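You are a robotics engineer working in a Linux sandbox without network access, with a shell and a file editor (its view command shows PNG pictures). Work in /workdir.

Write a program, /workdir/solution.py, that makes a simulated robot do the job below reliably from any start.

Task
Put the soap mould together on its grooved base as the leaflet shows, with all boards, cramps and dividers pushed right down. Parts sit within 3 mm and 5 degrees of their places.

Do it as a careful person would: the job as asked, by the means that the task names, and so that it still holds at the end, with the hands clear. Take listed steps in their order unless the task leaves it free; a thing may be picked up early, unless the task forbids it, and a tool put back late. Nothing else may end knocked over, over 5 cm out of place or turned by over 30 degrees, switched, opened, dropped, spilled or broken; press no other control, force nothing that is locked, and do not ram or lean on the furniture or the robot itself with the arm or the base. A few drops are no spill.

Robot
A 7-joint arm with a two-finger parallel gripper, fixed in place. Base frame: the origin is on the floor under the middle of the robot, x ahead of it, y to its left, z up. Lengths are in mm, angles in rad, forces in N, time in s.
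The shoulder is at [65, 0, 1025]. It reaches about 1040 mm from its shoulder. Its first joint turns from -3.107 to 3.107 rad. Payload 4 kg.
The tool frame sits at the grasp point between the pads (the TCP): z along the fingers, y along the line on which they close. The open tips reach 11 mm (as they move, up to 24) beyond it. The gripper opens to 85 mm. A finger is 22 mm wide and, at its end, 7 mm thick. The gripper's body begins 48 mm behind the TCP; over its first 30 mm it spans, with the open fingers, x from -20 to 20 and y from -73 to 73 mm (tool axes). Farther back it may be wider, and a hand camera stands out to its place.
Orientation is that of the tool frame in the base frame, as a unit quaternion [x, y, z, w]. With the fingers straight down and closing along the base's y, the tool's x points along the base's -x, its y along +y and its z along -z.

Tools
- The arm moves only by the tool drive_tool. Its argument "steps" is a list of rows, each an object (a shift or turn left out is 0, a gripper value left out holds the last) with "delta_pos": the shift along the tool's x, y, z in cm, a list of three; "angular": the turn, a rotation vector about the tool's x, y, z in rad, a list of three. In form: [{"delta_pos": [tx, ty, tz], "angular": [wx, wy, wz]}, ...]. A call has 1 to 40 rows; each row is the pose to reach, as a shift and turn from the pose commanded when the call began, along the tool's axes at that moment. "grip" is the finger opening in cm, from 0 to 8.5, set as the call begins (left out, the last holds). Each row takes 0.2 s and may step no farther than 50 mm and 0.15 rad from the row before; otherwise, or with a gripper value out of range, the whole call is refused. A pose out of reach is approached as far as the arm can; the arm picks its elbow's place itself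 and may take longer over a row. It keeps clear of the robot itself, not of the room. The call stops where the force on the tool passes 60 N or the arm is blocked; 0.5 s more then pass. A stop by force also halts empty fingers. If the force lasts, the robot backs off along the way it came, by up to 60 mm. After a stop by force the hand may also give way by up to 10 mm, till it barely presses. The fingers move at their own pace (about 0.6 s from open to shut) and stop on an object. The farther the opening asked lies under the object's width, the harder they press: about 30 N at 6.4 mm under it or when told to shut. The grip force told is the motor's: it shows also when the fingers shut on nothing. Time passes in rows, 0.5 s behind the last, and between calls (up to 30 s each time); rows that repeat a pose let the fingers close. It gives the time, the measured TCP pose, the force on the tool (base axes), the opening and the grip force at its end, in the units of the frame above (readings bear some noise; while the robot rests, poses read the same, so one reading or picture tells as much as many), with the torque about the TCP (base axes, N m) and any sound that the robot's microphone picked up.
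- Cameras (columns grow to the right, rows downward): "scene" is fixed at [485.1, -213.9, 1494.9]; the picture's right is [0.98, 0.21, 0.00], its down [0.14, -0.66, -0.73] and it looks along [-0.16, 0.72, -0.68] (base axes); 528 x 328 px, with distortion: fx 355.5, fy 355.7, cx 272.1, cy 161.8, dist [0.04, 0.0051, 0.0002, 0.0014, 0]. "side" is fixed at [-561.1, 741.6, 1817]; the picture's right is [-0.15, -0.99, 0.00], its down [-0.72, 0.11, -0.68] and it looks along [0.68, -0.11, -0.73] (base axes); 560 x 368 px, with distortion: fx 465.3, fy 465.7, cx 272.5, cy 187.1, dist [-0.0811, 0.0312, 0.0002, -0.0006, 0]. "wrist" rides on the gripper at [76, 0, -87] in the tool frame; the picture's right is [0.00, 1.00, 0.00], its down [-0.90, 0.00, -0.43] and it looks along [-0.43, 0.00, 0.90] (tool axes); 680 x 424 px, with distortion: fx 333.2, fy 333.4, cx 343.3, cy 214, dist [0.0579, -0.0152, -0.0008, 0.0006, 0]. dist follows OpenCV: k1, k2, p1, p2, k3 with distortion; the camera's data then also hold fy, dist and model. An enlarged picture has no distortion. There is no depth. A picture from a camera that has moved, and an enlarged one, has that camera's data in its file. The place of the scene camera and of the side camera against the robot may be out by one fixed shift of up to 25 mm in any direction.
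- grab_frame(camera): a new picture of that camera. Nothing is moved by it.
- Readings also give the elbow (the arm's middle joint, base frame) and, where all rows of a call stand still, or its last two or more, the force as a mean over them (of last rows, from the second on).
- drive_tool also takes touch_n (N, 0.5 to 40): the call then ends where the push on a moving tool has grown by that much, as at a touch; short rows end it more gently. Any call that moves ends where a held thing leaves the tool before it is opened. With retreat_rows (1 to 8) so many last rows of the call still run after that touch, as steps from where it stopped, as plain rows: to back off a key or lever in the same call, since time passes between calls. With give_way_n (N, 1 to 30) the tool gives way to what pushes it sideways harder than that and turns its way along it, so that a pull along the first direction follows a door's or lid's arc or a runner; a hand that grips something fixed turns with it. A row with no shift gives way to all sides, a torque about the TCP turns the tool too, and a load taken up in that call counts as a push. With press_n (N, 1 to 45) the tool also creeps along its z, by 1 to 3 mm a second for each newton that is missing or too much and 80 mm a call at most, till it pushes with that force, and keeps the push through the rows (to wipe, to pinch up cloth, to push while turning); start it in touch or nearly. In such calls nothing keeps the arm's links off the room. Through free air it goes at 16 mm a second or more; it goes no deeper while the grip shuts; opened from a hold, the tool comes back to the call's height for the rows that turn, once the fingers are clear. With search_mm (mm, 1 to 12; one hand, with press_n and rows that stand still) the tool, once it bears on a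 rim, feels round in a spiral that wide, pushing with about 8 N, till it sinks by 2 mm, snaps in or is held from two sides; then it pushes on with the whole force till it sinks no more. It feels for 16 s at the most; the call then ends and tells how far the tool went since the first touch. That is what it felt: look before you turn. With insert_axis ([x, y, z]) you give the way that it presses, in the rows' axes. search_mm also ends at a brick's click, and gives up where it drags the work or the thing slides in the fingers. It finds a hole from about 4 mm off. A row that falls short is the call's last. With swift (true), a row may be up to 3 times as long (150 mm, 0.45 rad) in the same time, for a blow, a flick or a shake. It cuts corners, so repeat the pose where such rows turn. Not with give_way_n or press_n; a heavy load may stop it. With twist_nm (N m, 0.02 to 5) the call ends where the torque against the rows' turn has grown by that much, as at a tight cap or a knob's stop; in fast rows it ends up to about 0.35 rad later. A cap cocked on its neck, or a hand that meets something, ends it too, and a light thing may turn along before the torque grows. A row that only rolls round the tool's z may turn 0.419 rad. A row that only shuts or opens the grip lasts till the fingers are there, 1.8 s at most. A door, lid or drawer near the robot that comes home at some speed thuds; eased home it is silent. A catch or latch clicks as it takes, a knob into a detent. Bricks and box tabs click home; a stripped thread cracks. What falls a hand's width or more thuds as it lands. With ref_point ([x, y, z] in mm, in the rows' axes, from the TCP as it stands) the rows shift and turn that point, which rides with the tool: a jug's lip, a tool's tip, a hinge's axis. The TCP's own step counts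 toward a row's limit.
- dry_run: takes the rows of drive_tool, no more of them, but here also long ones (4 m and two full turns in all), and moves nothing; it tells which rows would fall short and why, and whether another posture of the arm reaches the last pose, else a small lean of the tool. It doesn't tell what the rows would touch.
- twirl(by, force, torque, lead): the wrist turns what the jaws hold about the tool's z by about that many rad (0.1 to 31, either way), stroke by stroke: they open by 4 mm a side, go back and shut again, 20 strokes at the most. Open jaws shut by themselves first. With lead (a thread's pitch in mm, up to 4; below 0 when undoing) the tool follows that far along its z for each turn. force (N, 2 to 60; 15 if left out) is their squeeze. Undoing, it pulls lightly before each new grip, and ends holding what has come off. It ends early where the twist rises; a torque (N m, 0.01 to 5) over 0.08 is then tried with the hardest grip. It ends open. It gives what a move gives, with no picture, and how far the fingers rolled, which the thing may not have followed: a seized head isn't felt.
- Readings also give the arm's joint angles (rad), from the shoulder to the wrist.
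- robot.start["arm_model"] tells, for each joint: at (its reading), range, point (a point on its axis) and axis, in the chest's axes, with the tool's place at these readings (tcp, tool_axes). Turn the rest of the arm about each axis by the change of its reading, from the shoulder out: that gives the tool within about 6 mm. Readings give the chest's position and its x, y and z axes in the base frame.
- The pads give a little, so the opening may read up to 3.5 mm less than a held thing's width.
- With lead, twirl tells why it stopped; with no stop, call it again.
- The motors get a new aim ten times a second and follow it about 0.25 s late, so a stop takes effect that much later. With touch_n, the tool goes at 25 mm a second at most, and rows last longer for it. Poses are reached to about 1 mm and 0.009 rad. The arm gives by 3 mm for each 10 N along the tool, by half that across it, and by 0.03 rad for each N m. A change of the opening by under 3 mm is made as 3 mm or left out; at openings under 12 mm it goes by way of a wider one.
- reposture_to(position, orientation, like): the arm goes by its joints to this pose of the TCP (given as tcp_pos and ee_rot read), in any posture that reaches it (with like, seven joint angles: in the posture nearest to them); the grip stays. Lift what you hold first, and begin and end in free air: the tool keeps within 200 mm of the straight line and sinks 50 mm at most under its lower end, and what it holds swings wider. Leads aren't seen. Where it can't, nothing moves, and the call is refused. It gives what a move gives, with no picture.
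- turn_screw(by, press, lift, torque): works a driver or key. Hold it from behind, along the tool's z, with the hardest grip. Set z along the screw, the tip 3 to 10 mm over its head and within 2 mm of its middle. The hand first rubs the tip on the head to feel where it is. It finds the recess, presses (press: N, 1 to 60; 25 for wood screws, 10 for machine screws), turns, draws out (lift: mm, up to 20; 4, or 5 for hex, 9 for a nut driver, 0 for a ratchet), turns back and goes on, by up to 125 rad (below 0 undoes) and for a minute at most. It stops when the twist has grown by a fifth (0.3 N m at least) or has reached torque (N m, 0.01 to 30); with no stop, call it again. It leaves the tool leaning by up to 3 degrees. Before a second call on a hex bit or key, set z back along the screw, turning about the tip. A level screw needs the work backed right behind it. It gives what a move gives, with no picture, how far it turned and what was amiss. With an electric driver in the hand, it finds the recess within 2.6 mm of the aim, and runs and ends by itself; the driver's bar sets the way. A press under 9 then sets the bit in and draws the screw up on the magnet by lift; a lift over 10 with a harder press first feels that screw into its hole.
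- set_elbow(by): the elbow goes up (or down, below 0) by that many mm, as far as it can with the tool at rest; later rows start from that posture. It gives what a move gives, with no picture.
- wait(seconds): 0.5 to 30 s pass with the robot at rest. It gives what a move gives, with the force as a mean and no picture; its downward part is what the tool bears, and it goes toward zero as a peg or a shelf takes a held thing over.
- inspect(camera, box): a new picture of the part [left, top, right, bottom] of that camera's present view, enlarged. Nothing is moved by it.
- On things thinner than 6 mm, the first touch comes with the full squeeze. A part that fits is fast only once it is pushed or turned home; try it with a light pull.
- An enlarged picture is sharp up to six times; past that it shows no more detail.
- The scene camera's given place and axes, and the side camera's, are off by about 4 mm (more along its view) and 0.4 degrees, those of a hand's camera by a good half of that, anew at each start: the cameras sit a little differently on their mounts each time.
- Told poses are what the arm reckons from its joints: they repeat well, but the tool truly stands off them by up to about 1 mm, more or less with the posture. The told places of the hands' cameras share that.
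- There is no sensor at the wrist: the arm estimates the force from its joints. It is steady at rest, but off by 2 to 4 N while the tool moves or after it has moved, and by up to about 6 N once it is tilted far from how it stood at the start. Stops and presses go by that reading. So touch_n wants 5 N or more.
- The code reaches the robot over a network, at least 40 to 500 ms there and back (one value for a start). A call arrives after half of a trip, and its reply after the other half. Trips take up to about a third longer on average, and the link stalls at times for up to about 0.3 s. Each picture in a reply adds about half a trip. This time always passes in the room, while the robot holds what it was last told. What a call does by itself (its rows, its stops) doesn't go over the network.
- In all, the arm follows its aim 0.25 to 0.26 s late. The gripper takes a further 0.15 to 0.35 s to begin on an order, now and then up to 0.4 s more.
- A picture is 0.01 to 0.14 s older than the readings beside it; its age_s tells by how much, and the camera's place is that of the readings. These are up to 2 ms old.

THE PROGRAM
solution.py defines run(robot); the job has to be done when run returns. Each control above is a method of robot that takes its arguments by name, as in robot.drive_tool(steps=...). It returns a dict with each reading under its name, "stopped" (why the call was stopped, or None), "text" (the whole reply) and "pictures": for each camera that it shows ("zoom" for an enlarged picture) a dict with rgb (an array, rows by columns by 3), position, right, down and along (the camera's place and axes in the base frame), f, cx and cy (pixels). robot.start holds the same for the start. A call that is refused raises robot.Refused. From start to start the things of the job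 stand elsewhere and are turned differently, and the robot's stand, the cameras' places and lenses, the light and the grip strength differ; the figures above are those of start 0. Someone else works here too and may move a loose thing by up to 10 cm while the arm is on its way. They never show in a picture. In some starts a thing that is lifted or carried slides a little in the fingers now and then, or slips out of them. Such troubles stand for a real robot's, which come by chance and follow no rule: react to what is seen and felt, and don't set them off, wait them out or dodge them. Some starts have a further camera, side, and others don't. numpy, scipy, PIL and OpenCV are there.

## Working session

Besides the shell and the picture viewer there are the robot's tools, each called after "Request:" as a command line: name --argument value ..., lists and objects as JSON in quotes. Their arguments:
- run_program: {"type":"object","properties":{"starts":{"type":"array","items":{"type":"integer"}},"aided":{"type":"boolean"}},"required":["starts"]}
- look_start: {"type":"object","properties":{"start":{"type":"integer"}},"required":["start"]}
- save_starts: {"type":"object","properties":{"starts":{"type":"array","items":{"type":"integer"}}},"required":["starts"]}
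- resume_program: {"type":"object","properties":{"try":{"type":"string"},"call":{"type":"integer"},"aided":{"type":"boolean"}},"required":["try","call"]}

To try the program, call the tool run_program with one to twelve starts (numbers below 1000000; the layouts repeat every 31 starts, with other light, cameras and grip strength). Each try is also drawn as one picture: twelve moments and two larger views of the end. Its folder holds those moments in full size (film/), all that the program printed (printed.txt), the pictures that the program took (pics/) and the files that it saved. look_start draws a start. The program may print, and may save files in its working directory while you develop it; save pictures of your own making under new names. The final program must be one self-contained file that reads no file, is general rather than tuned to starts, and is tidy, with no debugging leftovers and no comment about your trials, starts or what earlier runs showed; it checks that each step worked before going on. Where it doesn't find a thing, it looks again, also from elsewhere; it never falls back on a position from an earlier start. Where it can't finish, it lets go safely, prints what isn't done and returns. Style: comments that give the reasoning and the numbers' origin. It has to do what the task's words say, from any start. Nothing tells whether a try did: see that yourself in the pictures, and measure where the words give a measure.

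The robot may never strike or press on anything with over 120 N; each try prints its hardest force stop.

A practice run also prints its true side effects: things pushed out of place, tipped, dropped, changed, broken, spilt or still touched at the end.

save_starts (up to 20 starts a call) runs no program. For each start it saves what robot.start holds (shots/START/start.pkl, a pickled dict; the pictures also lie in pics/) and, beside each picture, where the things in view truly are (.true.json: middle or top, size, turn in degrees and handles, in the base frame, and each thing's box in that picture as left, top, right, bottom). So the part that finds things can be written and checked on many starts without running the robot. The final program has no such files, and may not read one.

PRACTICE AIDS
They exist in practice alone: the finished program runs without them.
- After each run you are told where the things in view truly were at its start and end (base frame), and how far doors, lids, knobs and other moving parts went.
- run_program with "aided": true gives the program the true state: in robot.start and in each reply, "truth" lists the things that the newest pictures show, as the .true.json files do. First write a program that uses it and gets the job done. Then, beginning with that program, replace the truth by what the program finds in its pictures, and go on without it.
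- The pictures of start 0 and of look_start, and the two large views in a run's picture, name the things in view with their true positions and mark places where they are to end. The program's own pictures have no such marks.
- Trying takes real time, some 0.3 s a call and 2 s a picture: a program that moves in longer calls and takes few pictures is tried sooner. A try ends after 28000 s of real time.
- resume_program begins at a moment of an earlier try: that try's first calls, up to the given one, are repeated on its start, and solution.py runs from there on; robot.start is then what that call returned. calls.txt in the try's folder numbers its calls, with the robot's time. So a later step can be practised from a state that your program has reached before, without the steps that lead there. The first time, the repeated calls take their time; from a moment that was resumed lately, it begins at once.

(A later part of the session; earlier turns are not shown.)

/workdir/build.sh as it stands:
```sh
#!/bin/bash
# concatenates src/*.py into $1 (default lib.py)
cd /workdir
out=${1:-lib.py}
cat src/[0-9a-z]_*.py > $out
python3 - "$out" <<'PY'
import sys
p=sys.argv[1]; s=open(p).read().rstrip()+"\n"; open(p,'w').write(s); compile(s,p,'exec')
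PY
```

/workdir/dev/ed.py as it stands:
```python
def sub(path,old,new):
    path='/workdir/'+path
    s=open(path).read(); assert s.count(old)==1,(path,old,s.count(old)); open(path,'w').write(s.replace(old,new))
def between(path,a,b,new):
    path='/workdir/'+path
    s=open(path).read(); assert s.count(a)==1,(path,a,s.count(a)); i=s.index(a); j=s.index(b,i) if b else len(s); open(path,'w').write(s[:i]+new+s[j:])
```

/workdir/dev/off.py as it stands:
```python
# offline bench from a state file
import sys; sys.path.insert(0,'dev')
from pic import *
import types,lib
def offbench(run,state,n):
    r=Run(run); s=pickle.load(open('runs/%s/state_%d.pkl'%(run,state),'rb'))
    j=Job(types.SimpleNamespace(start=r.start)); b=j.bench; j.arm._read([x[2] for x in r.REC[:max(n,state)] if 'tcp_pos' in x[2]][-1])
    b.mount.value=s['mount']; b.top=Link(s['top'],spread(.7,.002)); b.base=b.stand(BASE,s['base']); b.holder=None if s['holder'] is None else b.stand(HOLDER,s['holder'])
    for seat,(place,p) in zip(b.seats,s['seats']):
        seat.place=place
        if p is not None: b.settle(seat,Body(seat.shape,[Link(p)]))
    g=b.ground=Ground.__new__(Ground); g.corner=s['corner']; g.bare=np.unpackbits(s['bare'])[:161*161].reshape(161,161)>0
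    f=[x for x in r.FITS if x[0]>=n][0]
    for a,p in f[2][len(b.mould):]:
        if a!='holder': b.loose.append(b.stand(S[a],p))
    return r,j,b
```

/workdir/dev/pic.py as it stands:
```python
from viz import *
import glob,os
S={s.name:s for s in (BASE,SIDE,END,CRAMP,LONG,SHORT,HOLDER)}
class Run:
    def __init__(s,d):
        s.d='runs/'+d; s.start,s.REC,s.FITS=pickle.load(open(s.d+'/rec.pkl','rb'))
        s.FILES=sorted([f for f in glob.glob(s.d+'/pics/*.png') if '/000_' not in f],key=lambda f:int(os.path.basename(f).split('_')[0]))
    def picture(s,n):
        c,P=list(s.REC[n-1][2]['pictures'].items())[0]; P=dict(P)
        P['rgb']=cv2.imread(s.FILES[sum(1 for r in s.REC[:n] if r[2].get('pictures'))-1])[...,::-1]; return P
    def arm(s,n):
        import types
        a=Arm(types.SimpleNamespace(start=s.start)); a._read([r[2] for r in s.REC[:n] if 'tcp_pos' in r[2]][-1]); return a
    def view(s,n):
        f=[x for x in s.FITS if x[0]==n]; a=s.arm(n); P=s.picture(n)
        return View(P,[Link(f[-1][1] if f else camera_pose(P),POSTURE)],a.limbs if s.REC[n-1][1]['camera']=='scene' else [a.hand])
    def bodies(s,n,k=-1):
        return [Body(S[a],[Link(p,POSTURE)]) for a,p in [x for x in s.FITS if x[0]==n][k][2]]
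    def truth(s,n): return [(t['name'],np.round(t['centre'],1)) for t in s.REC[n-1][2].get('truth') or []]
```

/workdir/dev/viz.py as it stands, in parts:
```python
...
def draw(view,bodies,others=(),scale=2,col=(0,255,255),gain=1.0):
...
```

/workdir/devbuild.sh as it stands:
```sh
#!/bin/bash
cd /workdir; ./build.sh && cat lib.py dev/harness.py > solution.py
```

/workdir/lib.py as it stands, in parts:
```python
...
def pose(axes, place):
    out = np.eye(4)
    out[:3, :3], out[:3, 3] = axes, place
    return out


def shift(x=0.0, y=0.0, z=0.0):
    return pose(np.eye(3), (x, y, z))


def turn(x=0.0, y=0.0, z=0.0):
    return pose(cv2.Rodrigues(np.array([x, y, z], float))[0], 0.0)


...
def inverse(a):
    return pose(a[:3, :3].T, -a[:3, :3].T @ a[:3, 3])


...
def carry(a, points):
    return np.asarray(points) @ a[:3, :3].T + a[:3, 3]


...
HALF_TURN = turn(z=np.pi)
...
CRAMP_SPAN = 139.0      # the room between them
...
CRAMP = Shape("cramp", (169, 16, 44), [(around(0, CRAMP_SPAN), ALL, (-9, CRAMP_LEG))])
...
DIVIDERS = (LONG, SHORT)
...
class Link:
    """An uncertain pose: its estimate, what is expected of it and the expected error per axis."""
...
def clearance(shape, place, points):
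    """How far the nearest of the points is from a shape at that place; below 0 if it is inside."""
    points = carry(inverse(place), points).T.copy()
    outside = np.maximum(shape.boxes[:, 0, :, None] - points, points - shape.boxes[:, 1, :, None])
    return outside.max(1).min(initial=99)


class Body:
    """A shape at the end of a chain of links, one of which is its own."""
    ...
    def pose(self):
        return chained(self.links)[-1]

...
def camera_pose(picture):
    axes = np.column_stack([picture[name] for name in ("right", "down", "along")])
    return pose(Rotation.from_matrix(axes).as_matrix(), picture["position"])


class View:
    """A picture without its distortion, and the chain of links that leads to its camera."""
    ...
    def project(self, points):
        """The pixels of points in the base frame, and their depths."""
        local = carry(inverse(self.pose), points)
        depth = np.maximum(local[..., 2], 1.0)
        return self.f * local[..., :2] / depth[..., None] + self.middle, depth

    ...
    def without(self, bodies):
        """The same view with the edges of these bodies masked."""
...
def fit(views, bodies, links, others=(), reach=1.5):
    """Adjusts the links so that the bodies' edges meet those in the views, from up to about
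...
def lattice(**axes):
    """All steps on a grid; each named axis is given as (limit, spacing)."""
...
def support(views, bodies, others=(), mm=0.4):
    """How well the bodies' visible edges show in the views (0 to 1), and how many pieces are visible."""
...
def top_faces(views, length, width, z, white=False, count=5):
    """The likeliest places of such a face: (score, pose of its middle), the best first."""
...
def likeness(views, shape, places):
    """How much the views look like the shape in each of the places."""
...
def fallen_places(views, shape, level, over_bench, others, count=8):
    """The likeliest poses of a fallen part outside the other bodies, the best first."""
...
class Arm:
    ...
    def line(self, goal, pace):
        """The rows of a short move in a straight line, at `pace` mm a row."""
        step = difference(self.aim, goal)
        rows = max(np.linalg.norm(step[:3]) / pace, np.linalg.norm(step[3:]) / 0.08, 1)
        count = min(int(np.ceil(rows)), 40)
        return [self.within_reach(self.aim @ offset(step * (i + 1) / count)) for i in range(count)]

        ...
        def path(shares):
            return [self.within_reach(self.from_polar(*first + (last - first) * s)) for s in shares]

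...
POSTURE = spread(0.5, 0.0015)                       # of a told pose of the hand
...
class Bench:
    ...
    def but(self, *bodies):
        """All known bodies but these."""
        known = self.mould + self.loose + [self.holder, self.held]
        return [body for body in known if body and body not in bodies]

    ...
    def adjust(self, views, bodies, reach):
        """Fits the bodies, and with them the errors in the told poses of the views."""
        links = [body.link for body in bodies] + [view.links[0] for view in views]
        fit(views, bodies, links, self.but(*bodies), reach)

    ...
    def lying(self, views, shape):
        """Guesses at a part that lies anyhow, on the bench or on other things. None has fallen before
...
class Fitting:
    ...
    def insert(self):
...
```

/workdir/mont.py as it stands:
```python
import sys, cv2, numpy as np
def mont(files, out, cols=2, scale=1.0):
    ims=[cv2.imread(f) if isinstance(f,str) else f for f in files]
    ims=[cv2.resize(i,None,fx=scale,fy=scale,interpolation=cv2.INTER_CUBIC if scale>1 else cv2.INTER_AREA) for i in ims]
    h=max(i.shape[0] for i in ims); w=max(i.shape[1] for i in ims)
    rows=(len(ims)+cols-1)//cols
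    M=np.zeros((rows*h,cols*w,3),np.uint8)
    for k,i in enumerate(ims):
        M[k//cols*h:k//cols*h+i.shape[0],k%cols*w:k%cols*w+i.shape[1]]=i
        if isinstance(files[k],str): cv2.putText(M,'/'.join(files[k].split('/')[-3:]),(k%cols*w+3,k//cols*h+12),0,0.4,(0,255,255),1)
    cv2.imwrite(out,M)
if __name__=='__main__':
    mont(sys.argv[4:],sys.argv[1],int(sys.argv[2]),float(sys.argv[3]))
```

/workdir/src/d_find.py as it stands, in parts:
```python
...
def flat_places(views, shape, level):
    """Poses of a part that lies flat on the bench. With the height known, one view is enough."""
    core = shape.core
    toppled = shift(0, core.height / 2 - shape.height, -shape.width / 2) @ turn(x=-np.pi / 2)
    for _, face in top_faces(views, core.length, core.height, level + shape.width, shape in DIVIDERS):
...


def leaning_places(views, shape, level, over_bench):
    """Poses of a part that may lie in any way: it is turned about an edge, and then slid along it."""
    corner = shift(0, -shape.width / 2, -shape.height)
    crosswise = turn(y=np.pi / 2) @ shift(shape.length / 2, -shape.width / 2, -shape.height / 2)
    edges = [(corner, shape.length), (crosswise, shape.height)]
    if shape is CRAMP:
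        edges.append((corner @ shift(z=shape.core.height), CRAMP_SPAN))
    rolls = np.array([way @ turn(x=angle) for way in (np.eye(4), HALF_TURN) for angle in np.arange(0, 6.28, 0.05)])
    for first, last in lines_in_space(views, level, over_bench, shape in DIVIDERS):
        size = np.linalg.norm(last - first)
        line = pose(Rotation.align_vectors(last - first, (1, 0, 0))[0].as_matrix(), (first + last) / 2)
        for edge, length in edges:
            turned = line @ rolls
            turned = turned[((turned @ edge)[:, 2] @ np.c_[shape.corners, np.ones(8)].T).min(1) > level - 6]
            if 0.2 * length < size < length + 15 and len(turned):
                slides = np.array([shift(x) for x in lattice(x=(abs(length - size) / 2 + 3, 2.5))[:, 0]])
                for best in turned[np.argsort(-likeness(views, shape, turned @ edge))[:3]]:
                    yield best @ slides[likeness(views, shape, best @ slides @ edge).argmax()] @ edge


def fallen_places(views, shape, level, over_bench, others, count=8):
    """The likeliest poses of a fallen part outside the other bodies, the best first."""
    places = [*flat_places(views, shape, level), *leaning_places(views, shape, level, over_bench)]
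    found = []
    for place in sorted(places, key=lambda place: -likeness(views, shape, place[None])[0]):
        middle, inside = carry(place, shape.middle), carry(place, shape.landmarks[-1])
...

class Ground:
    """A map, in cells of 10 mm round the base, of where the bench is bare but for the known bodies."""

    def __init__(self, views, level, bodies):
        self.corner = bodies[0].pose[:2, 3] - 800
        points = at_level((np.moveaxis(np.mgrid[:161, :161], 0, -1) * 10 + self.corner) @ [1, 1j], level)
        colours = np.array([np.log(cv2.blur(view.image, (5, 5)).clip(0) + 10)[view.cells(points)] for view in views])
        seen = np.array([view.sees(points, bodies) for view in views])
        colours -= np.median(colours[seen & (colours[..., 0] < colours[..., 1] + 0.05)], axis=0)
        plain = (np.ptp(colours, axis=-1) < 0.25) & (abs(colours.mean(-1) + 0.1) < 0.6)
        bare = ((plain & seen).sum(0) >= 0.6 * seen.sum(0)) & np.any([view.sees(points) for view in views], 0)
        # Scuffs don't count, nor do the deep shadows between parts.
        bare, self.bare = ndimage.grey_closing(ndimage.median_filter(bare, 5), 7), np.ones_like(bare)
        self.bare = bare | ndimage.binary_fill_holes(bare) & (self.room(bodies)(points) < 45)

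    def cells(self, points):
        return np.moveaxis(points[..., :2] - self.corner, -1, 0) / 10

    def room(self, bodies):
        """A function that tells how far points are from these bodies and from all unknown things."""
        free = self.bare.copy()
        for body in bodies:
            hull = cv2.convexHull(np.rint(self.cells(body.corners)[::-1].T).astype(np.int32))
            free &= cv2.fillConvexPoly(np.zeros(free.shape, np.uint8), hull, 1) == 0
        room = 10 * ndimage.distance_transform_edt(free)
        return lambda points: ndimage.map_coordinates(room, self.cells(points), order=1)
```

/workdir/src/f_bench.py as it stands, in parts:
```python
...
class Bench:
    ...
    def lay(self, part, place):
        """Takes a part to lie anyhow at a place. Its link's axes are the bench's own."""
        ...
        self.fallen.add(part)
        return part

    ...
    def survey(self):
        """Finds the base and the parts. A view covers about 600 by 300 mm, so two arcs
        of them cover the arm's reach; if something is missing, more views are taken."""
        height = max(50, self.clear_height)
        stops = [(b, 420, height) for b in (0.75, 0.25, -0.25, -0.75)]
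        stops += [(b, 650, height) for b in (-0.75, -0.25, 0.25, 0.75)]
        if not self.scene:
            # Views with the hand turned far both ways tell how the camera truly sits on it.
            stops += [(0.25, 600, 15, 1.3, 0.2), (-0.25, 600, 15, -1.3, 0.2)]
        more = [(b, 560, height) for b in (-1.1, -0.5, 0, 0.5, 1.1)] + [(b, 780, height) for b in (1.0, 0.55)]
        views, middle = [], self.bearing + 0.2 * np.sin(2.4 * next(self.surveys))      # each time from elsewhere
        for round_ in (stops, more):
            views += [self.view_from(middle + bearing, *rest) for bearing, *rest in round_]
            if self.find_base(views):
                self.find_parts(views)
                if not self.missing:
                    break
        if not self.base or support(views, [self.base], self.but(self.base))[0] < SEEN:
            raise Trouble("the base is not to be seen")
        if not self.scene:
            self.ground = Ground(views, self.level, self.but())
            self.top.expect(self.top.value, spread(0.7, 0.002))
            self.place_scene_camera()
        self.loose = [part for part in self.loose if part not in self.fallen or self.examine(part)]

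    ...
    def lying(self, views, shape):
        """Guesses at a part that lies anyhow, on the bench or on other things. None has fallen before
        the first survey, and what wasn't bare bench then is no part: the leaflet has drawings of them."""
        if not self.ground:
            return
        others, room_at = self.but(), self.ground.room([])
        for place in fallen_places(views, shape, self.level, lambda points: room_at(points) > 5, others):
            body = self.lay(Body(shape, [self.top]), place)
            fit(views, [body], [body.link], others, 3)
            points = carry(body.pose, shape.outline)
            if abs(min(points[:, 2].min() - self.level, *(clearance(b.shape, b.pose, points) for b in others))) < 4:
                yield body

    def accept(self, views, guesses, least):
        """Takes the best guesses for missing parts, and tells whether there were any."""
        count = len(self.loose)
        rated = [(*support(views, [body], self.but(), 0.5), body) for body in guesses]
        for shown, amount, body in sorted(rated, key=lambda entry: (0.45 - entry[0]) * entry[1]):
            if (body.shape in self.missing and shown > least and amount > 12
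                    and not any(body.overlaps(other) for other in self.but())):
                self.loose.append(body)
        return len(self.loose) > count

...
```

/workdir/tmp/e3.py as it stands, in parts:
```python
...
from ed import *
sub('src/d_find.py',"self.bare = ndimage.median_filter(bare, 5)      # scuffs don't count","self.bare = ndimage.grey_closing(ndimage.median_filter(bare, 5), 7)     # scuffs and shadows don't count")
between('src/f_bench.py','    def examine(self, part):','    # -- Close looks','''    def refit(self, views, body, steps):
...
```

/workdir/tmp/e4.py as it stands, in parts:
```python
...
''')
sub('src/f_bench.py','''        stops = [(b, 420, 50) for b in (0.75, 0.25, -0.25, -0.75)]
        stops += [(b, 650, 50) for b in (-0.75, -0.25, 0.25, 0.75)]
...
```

View /workdir/tmp/a.png

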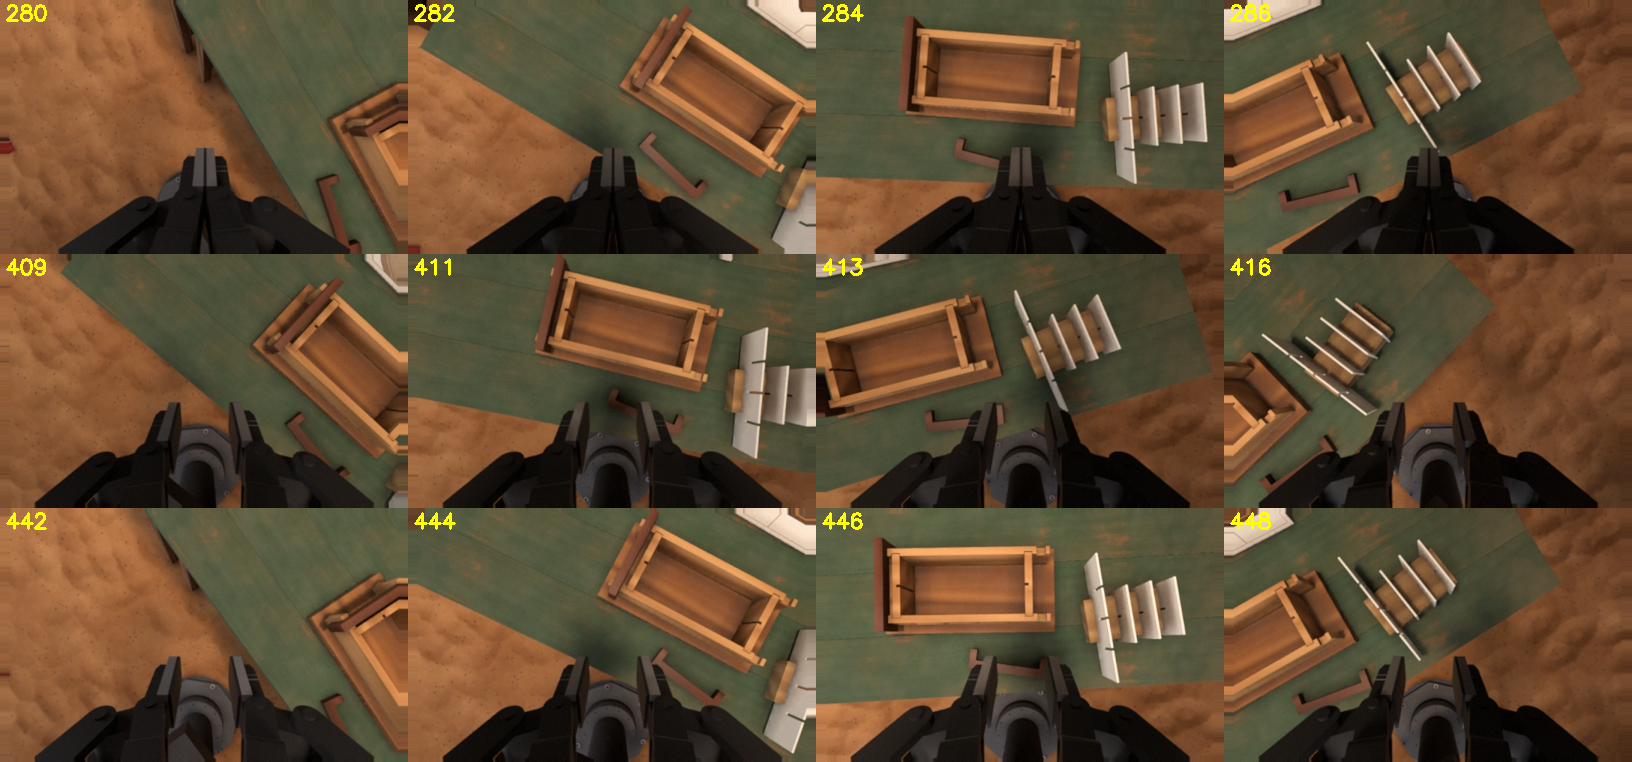

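```bash
cd /workdir && cat > dev/t110.py <<'E'
import sys; sys.path.insert(0,'dev')
from off import *
st=int(sys.argv[1]); end=st+20
r,j,b=offbench('040_start110',st,end)
b.loose=[p for p in b.loose if p.shape is not CRAMP]
ns=[n for n in range(st+1,end+1) if r.REC[n-1][0]=='grab_frame'][:8]
views=[]
for n in ns:
    P=r.picture(n); a=r.arm(n); views.append(View(P,[Link(camera_pose(P)@inverse(b.mount.expected),POSTURE),b.mount],[a.hand]))
b.adjust(views,b.but(),2)
mv=[v.without(b.but()) for v in views]
room=b.ground.room([])
C=np.array([444,73,745.]) if st<400 else np.array([452,7,745.])
for s,f in top_faces(mv,169,20,b.level+16,False,12): print('face',round(s,2),f[:3,3].round())
P=fallen_places(mv,CRAMP,b.level,lambda p:room(p)>5,b.but())
for p in P: print(np.round(carry(p,CRAMP.middle)),np.round(p[2,:3],2),likeness(mv,CRAMP,p[None]))
B=list(b.lying(mv,CRAMP))
for x in B: print('lying',np.round(carry(x.pose,CRAMP.middle)),np.round(x.pose[2,:3],2),support(mv,[x],b.but(),0.5))
ims=[]
for v in mv[:4]:
    im=draw(v,B[:1],b.but(),3); im[cv2.resize(v.valid.astype(np.uint8),None,fx=3,fy=3,interpolation=0)==0]//=2
    for s in v.segments: cv2.line(im,tuple(np.int32(s[0]*3+1)),tuple(np.int32(s[1]*3+1)),(255,0,255),1)
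    c=np.clip(v.project(C)[0],(100,70),(580,354)).astype(int)*3
    ims.append(im[c[1]-210:c[1]+210,c[0]-300:c[0]+300])
cv2.imwrite('tmp/a.png',np.vstack([np.hstack(ims[:2]),np.hstack(ims[2:])]))
E
python3 dev/t110.py 406;python3 dev/t110.py 278
```

```text
face 0.16 [624. 229. 753.]
face 0.15 [609. 210. 753.]
face 0.13 [433.  75. 753.]
face 0.13 [628. 244. 753.]
face 0.09 [680. 132. 753.]
face 0.06 [540. 763. 753.]
face 0.06 [629. 195. 753.]
face 0.05 [545. 174. 753.]
face 0.05 [598. -55. 753.]
face 0.05 [700. 134. 753.]
[608. 676. 827.] [-0.01  0.3   0.96] [0.66444375]
[689. 130. 775.] [ 0.02 -0.42 -0.91] [0.6102948]
[702. 131. 767.] [ 0.01  0.03 -1.  ] [0.60755282]
[568. 670. 847.] [-0.01  0.2   0.98] [0.60163596]
[586. 669. 850.] [ 0.01  0.29 -0.96] [0.58830101]
[508. 689. 805.] [ 0.97 -0.24 -0.06] [0.5773676]
[685. 134. 787.] [ 0.   -0.01 -1.  ] [0.56368126]
[689. 123. 774.] [ 0.01 -0.4  -0.92] [0.56278442]Traceback (most recent call last):
  File "/workdir/dev/t110.py", line 4, in <module>
    r,j,b=offbench('040_start110',st,end)
          ~~~~~~~~^^^^^^^^^^^^^^^^^^^^^^^
  File "/workdir/dev/off.py", line 13, in offbench
    f=[x for x in r.FITS if x[0]>=n][0]
      ~~~~~~~~~~~~~~~~~~~~~~~~~~~~~~^^^
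IndexError: list index out of range
```

View /workdir/tmp/a.png

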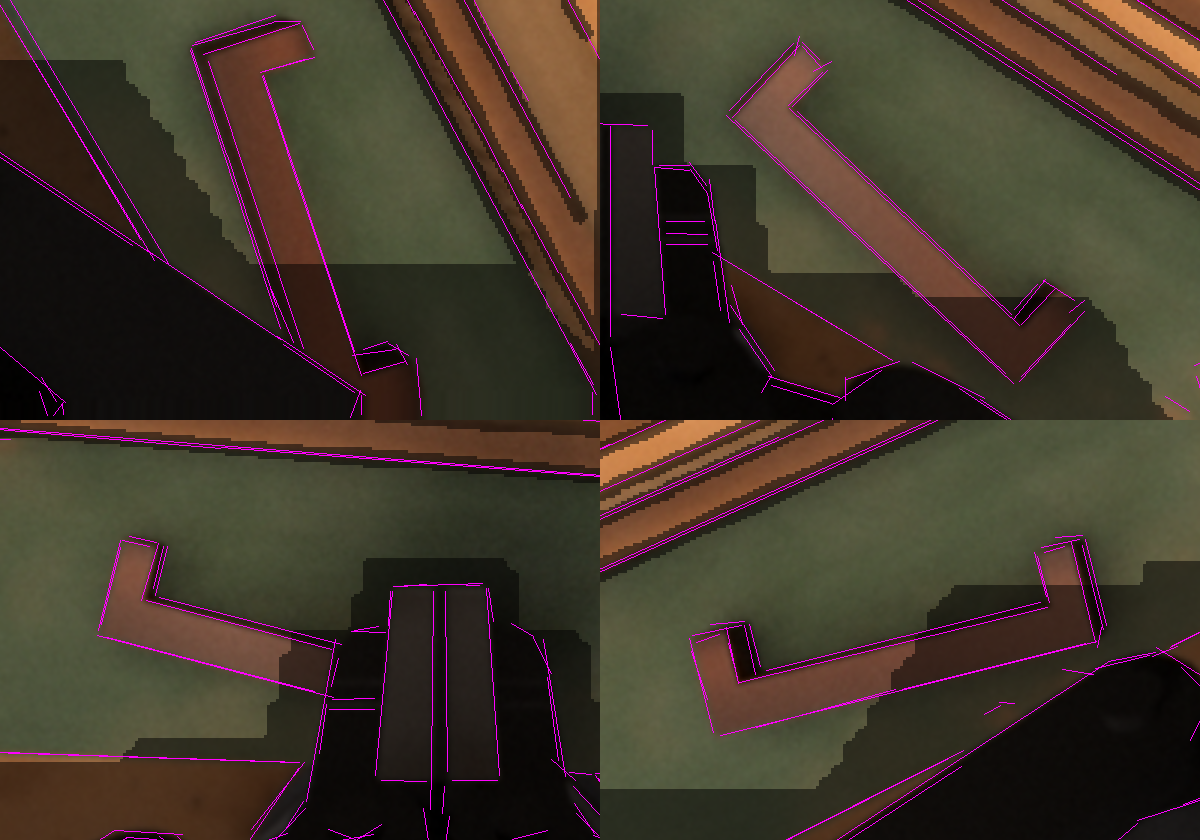

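```bash
cd /workdir && cat > tmp/e.py <<'E'
import sys; sys.path.insert(0,'dev')
from ed import *
between('src/d_find.py','def leaning_places(','class Ground','''def leaning_places(views, shape, level, over_bench):
    """Poses of a part that may lie in any way, the likeliest first: it is turned about each edge
    that is seen, and then slid along it."""
    corner = shift(0, -shape.width / 2, -shape.height)
    crosswise = turn(y=np.pi / 2) @ shift(shape.length / 2, -shape.width / 2, -shape.height / 2)
    edges, rated = [(corner, shape.length), (crosswise, shape.height)], []
    if shape is CRAMP:
        edges.append((corner @ shift(z=shape.core.height), CRAMP_SPAN))
    rolls = np.array([way @ turn(x=angle) for way in (np.eye(4), HALF_TURN) for angle in np.arange(0, 6.28, 0.05)])
    for first, last in lines_in_space(views, level, over_bench, shape in DIVIDERS):
        size = np.linalg.norm(last - first)
        line = pose(Rotation.align_vectors(last - first, (1, 0, 0))[0].as_matrix(), (first + last) / 2)
        for edge, length in edges:
            turned = line @ rolls
            turned = turned[((turned @ edge)[:, 2] @ np.c_[shape.corners, np.ones(8)].T).min(1) > level - 6]
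            if not 0.2 * length < size < length + 15 or not len(turned):
                continue
            slides = np.array([shift(x) for x in lattice(x=(abs(length - size) / 2 + 3, 2.5))[:, 0]])
            for best in turned[np.argsort(-likeness(views, shape, turned @ edge))[:3]]:
                scores = likeness(views, shape, best @ slides @ edge)
                rated.append((scores.max(), best @ slides[scores.argmax()] @ edge))
    return [place for _, place in sorted(rated, key=lambda entry: -entry[0])]


''')
between('src/f_bench.py','        others, room_at = self.but(), self.ground.room([])','    def accept(','''        others, room_at, places = self.but(), self.ground.room([]), []

        def over_bench(points):
            return room_at(points) > 5

        def rests(place, mm):
            points = carry(place, shape.outline)
            gaps = [points[:, 2].min() - self.level] + [clearance(body.shape, body.pose, points) for body in others]
            return abs(min(gaps)) < mm and over_bench(carry(place, [shape.middle]))

        for place in leaning_places(views, shape, self.level, over_bench):
            apart = [np.linalg.norm(carry(place - other, shape.middle)) for other in places]
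            if len(places) < 8 and min(apart, default=99) > 4 and rests(place, 10):
                places.append(place)
        for place in (*places, *flat_places(views, shape, self.level)):
            body = self.lay(Body(shape, [self.top]), place)
            fit(views, [body], [body.link], others, 3)
            if rests(body.pose, 4):
                yield body

''')
sub('src/f_bench.py','''        more = [(b, 560, height) for b in (-1.1, -0.5, 0, 0.5, 1.1)] + [(b, 780, height) for b in (1.0, 0.55)]
''','''        more = [(b, 780, height) for b in (0.55, 1.0)] + [(b, 560, height) for b in (1.1, 0.5, 0, -0.5, -1.1)]
        more += [(b, 300, height) for b in (-0.7, 0, 0.7)]
''')
sub('dev/off.py',"f=[x for x in r.FITS if x[0]>=n][0]","f=([x for x in r.FITS if x[0]>=n] or r.FITS[-1:])[0]")
E
python3 tmp/e.py && ./build.sh && OMP_NUM_THREADS=1 timeout 550 python3 dev/refind.py '040_start110'
```

```text
040_start110 203 7s missing [] [('cramp', [440.0, 73.0, 745.0], '0.75/57')] | ['cramp True [440.2 73.8 744.4]']
040_start110 244 7s missing [] [('cramp', [444.0, 73.0, 744.0], '0.74/53')] | []
040_start110 278 6s missing [] [('cramp', [444.0, 73.0, 746.0], '0.74/64')] | []
040_start110 310 7s missing [] [('cramp', [444.0, 73.0, 745.0], '0.75/56')] | []
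040_start110 342 7s missing [] [('cramp', [444.0, 73.0, 745.0], '0.72/55')] | []
040_start110 374 6s missing [] [('cramp', [444.0, 73.0, 746.0], '0.74/61')] | ['cramp True [443.5 73.1 745.6]']
040_start110 406 8s missing [] [('cramp', [452.0, 7.0, 744.0], '0.69/37')] | []
040_start110 440 7s missing [] [('cramp', [452.0, 7.0, 744.0], '0.70/26')] | []
040_start110 472 7s missing [] [('cramp', [452.0, 6.0, 744.0], '0.72/26')] | []
040_start110 504 7s missing [] [('cramp', [452.0, 7.0, 744.0], '0.69/37')] | []
040_start110 536 7s missing [] [('cramp', [452.0, 7.0, 744.0], '0.71/29')] | []
040_start110 568 7s missing [] [('cramp', [452.0, 6.0, 744.0], '0.73/44')] | []
040_start110 600 7s missing [] [('cramp', [452.0, 6.0, 744.0], '0.70/40')] | []
040_start110 633 6s missing [] [('cramp', [452.0, 7.0, 744.0], '0.69/24')] | []
040_start110 666 7s missing ['cramp'] [] | []
```

```bash
cd /workdir && export OMP_NUM_THREADS=1 OPENBLAS_NUM_THREADS=1; (timeout 560 python3 dev/refind.py '03[56]_*' > tmp/r1.txt 2>&1 &) ; timeout 560 python3 dev/refind.py '03[789]_*' > tmp/r2.txt 2>&1; sleep 2; wc -l tmp/r1.txt tmp/r2.txt; cat tmp/r1.txt tmp/r2.txt | grep -v "missing \[\]" | cut -c1-200
```

```text
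   64 tmp/r1.txt
   60 tmp/r2.txt
  124 total
035_start0 39 16s missing ['long side'] [('cramp', [241.0, 492.0, 750.0], '0.69/87'), ('cramp', [399.0, 342.0, 751.0], '0.78/57')] | ['long side True [332.1 455.2 751.0]', 'cramp True [398.2 340.9 750
035_start0 118 18s missing ['long side'] [('cramp', [398.0, 342.0, 750.0], '0.80/88'), ('cramp', [244.0, 489.0, 749.0], '0.80/84')] | ['cramp True [244.5 488.6 749.8]', 'cramp True [398.6 340.9 750.8]
035_start0 195 16s missing ['long side'] [('cramp', [244.0, 490.0, 749.0], '0.80/94')] | ['cramp True [244.8 488.5 749.5]', 'cramp True [398.6 340.9 750.0]']
035_start0 243 14s missing ['long side'] [('cramp', [399.0, 342.0, 749.0], '0.80/96'), ('cramp', [244.0, 490.0, 749.0], '0.78/86')] | ['cramp True [244.5 488.6 749.4]', 'cramp True [398.7 341.2 749.4]
035_start0 290 14s missing ['long side'] [('cramp', [243.0, 490.0, 749.0], '0.80/89'), ('cramp', [398.0, 343.0, 749.0], '0.80/88')] | ['cramp True [244.8 488.6 749.3]', 'cramp True [398.6 341.2 749.4]
035_start0 337 16s missing ['long side'] [('cramp', [244.0, 490.0, 749.0], '0.80/101')] | ['cramp True [244.7 488.4 749.3]', 'cramp True [398.6 341.1 749.8]']
035_start0 385 14s missing ['long side'] [('cramp', [398.0, 342.0, 749.0], '0.80/96'), ('cramp', [244.0, 490.0, 749.0], '0.80/85')] | ['cramp True [244.6 488.6 749.1]', 'cramp True [398.7 341.2 749.6]
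035_start0 431 14s missing ['long side'] [('cramp', [244.0, 490.0, 749.0], '0.80/84'), ('cramp', [399.0, 343.0, 749.0], '0.79/83')] | ['cramp True [244.7 488.5 749.3]', 'cramp True [398.6 340.9 750.3]
035_start0 479 14s missing ['long side'] [('cramp', [244.0, 490.0, 749.0], '0.80/84'), ('cramp', [398.0, 342.0, 749.0], '0.79/82')] | ['cramp True [244.7 488.7 749.2]', 'cramp True [398.6 340.9 750.0]
035_start0 527 13s missing ['long side'] [('cramp', [398.0, 343.0, 749.0], '0.80/95'), ('cramp', [243.0, 490.0, 749.0], '0.81/85')] | ['cramp True [244.6 488.6 749.3]', 'cramp True [398.8 341.1 749.9]
035_start0 573 14s missing ['long side'] [('cramp', [244.0, 490.0, 749.0], '0.81/101')] | ['cramp True [244.7 488.6 749.2]', 'cramp True [398.6 340.8 750.1]']
035_start0 621 14s missing ['long side'] [('cramp', [244.0, 490.0, 749.0], '0.81/89'), ('cramp', [399.0, 343.0, 749.0], '0.80/90')] | ['cramp True [244.6 488.5 749.2]', 'cramp True [398.7 341.1 749.9]
035_start0 668 15s missing ['long side'] [('cramp', [398.0, 342.0, 749.0], '0.80/93'), ('cramp', [244.0, 490.0, 749.0], '0.79/88')] | ['cramp True [244.6 488.6 749.2]', 'cramp True [398.6 340.9 750.0]
035_start0 715 15s missing ['long side'] [('cramp', [243.0, 490.0, 749.0], '0.80/99'), ('cramp', [398.0, 342.0, 749.0], '0.77/73')] | ['cramp True [244.7 488.7 749.2]', 'cramp True [398.7 341.0 749.8]
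035_start0 763 14s missing ['long side'] [('cramp', [398.0, 343.0, 749.0], '0.80/95'), ('cramp', [243.0, 490.0, 749.0], '0.81/87')] | ['cramp True [244.7 488.6 749.2]', 'cramp True [398.6 341.2 749.6]
036_start10 361 6s missing ['long divider'] [] | []
036_start10 394 6s missing ['long divider'] [] | []
036_start10 426 6s missing ['long divider'] [] | []
036_start10 458 6s missing ['long divider'] [] | []
036_start10 490 6s missing ['long divider'] [] | []
036_start10 522 6s missing ['long divider'] [] | []
036_start10 554 5s missing ['long divider'] [] | []
036_start10 585 6s missing ['long divider'] [] | []
036_start10 616 6s missing ['long divider'] [] | []
036_start10 648 6s missing ['long divider'] [] | []
036_start10 712 6s missing ['long divider'] [] | []
036_start10 743 6s missing ['long divider'] [] | []
036_start10 775 6s missing ['long divider'] [] | []
036_start15 563 7s missing ['short divider'] [('short end', [578.0, 373.0, 787.0], '0.78/83')] | ['short divider False [543.3 641.2 769.7]']
036_start15 602 4s missing ['short divider'] [] | ['short divider True [612.5 303.3 754.2]']
036_start2 355 7s missing ['long divider'] [] | []
036_start2 387 7s missing ['long divider'] [] | []
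036_start2 419 8s missing ['long divider'] [] | []
036_start2 450 7s missing ['long divider'] [] | []
036_start2 507 7s missing ['long divider'] [] | []
036_start2 538 7s missing ['long divider'] [] | []
037_start10 96 12s missing ['cramp'] [('short end', [153.0, 589.0, 752.0], '0.83/114')] | ['short end True [153.7 588.7 751.9]']
037_start10 308 12s missing ['cramp'] [('short end', [105.0, 567.0, 753.0], '0.83/57')] | ['short end True [105.4 566.9 752.2]']
037_start10 597 13s missing ['cramp'] [('short end', [106.0, 569.0, 751.0], '0.85/84')] | ['short end True [106.7 568.5 752.5]']
037_start10 784 12s missing ['cramp'] [('short end', [106.0, 569.0, 752.0], '0.80/72')] | ['short end True [106.4 568.7 752.4]']
037_start10 1194 11s missing ['cramp'] [('short end', [107.0, 568.0, 752.0], '0.83/88')] | ['short end True [106.2 567.3 752.2]']
037_start10 2131 12s missing ['cramp'] [('short end', [106.0, 567.0, 753.0], '0.82/57')] | ['short end True [106.5 566.9 752.4]']
037_start10 2421 13s missing ['cramp'] [('short end', [106.0, 569.0, 752.0], '0.84/83')] | ['short end True [105.8 568.2 752.4]']
037_start15 668 5s missing ['short divider'] [] | ['short divider True [588.9 260.8 750.2]']
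037_start6 322 5s missing ['long divider'] [] | []
037_start6 354 6s missing ['long divider'] [] | []
037_start6 478 5s missing ['long divider'] [] | []
037_start6 509 5s missing ['long divider'] [] | ['long divider False [864.3 260.2 861.7]']
037_start6 533 6s missing ['long divider'] [] | []
037_start6 565 5s missing ['long divider'] [] | ['long divider False [859.5 267.1 863.9]']
037_start6 620 5s missing ['long divider'] [] | []
037_start6 651 5s missing ['long divider'] [] | []
038_start10 40 13s missing ['cramp'] [('long side', [340.0, 339.0, 753.0], '0.81/151')] | ['long side True [339.8 338.6 752.6]']
038_start10 202 16s missing ['cramp'] [('long side', [339.0, 339.0, 752.0], '0.79/140')] | ['long side True [339.7 338.5 752.8]']
038_start10 316 15s missing ['cramp'] [('long side', [339.0, 340.0, 752.0], '0.77/172')] | ['long side True [339.7 338.5 752.6]']
038_start10 365 16s missing ['cramp'] [('long side', [340.0, 339.0, 752.0], '0.77/173')] | ['long side True [339.7 338.6 752.7]']
038_start10 428 14s missing ['cramp'] [('long side', [320.0, 361.0, 752.0], '0.81/144')] | ['long side True [320.4 360.5 752.5]']
038_start10 477 16s missing ['cramp'] [('long side', [320.0, 360.0, 752.0], '0.79/145')] | ['long side True [320.2 360.5 752.7]']
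038_start10 520 14s missing ['cramp'] [('long side', [335.0, 336.0, 752.0], '0.80/139')] | ['long side True [334.8 335.8 752.9]']
038_start10 563 14s missing ['cramp'] [('long side', [319.0, 362.0, 752.0], '0.81/144')] | ['long side True [319.4 361.4 752.7]']
038_start10 644 15s missing ['cramp'] [('long side', [334.0, 339.0, 753.0], '0.80/155')] | ['long side True [334.4 338.4 752.9]']
038_start10 687 16s missing ['cramp'] [('long side', [316.0, 359.0, 753.0], '0.80/136')] | ['long side True [315.9 359.2 752.8]']
```

```bash
cd /workdir && cat dev/film.py; python3 - <<'E'
import cv2,glob,numpy as np,sys
sys.path.insert(0,'dev')
from mont import mont
ims=[]
for d in ['035_start0','036_start10','036_start2','037_start6']:
    f=sorted(glob.glob('runs/%s/film/*'%d)); print(d,[x.split('/')[-1] for x in f][-3:])
    im=cv2.imread(f[-1]); ims.append(cv2.resize(im,(800,int(800*im.shape[0]/im.shape[1]))))
mont(ims,'tmp/a.png',2)
E
```

```text
import sys,cv2,numpy as np
ims=[cv2.imread('runs/%s/film.png'%d)[:int(sys.argv[1])] for d in sys.argv[2:]]
cv2.imwrite('tmp/a.png',np.vstack(ims))
035_start0 ['09_1348s.png', '10_1587s.png', '11_1776s.png']
036_start10 ['09_1125s.png', '10_1388s.png', '11_1556s.png']
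036_start2 ['09_1003s.png', '10_1173s.png', '11_1341s.png']
037_start6 ['09_1123s.png', '10_1317s.png', '11_1525s.png']
```

View /workdir/tmp/a.png

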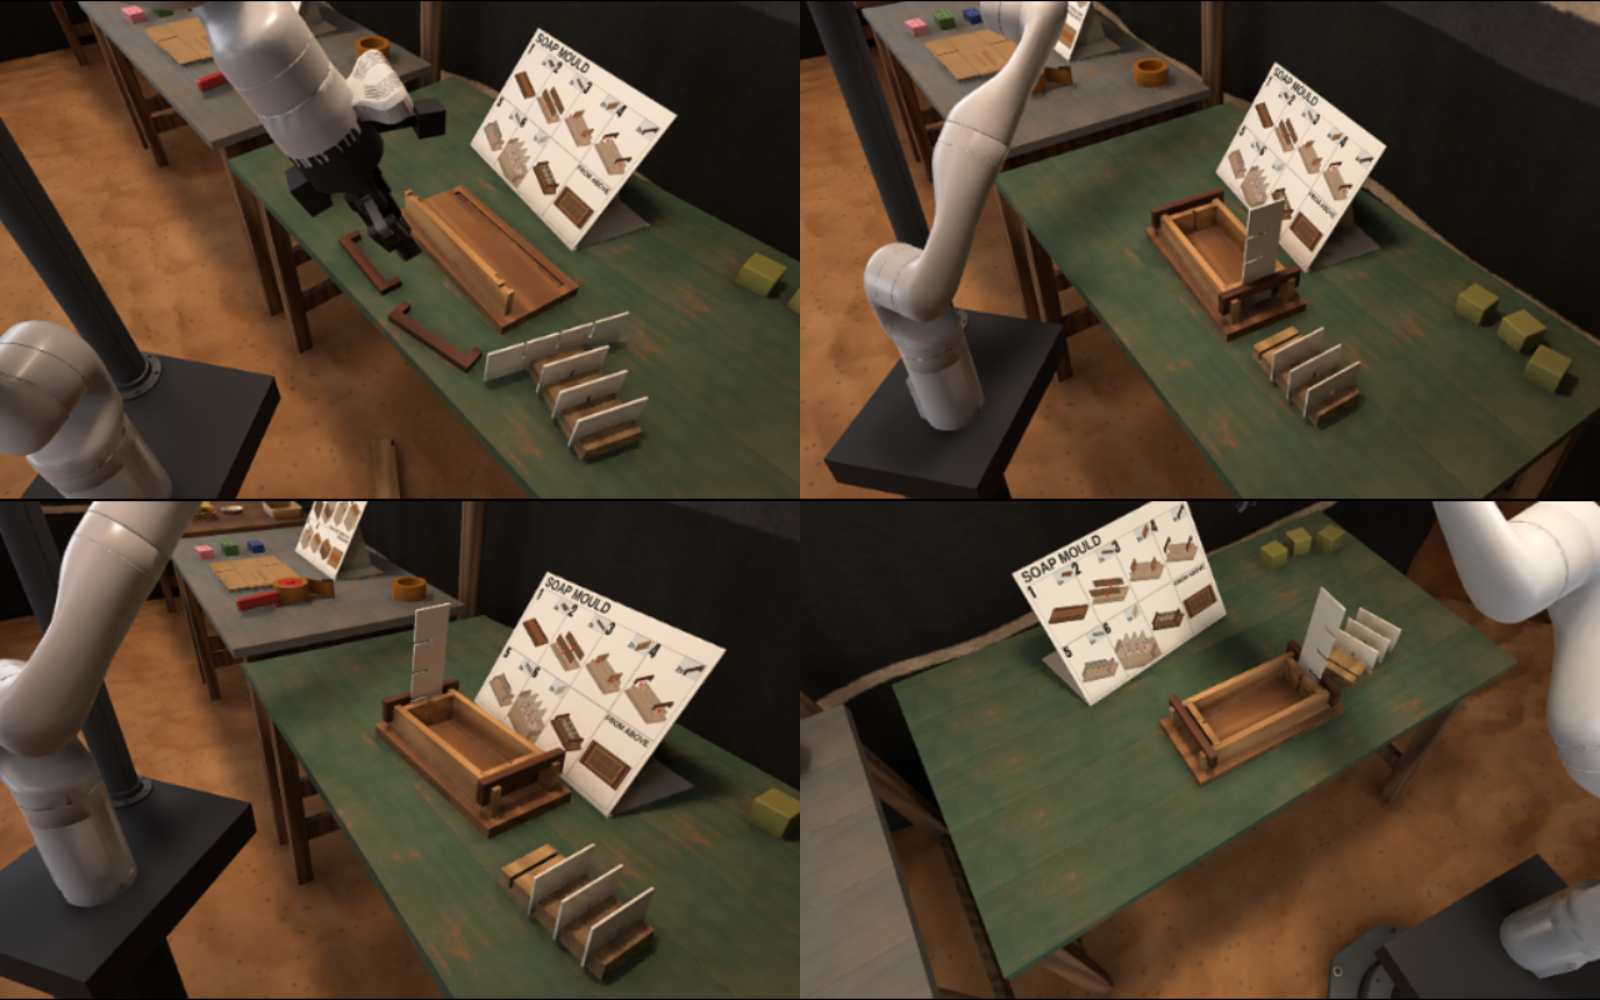

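```bash
cd /workdir && cat dropbuild.sh && ./dropbuild.sh "CRAMP,CRAMP" 3 "0.15,0.55" && tail -30 solution.py
```

```text
#!/bin/bash
# dropbuild.sh "SIDE,END" steps "0.1,1.1"
cd /workdir; ./devbuild.sh; cat dev/drop.py >> solution.py; echo "_PLAN+=[$1]; _STEPS=${2:-5}; _RANGE=(${3:-0.1,1.1})" >> solution.py
    import base64; s=_pk.loads(base64.b64decode(_STATE)); b=j.bench; j.arm.shoulder=s['shoulder']
    b.mount.value=s['mount']; b.top=Link(s['top'],spread(.7,.002)); b.base=b.stand(BASE,s['base']); b.holder=None if s['holder'] is None else b.stand(HOLDER,s['holder'])
    for seat,(place,p) in zip(b.seats,s['seats']):
        seat.place=place
        if p is not None: b.settle(seat,Body(seat.shape,[Link(p)]))
    g=b.ground=Ground.__new__(Ground); g.corner=s['corner']; g.bare=np.unpackbits(s['bare'])[:161*161].reshape(161,161)>0
    b.scene=View(j.arm.robot.start['pictures']['scene'],[b.top,Link(inverse(b.top.value)@s['scene'],spread(15,.007))],j.arm.limbs)
_wrap(Job,'__init__',_restore)

# ---- practice only: lets parts go on the way, to try the recovery
_rng=np.random.default_rng(); _PLAN=[]
_drive=Arm.drive; _put=Job.put
def _dropping(arm,goals,opening=None,touch=None,**kw):
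    u=_ST.pop('drop',None)
    if u is None: return _drive(arm,goals,opening,touch,**kw)
    i=max(int(u*len(goals)),2); _drive(arm,goals[:i]); _drive(arm,(goals[i:]+goals[-1:]*4)[:4],arm.opening+9); _drive(arm,[arm.aim]*3)
    _log('DROPPED %.2f'%u); _drive(arm,[arm.aim]*4,0)
    raise Trouble('DROP %s %.2f'%(_ST['job'].bench.held.shape.name[-7:],u))
Arm.drive=_dropping
def _put2(j,seat):
    if seat.shape in _PLAN and not seat.takes(j.bench.base,j.bench.held) and (_rng.random()<0.5 or sum(s.shape is seat.shape and not s.part for s in j.bench.seats)<=_PLAN.count(seat.shape)):
        _PLAN.remove(seat.shape); _ST['drop']=_rng.uniform(*_RANGE)
    _put(j,seat)
Job.put=_put2
_init2=Job.__init__
def _ji(j,r):
    _init2(j,r); j.steps=j.steps[:_STEPS]
    if _STEPS<5: ins=j.inspect; j.inspect=lambda seats,look:ins([s for s in seats if s.part],look)
Job.__init__=_ji
_PLAN+=[CRAMP,CRAMP]; _STEPS=3; _RANGE=(0.15,0.55)
```

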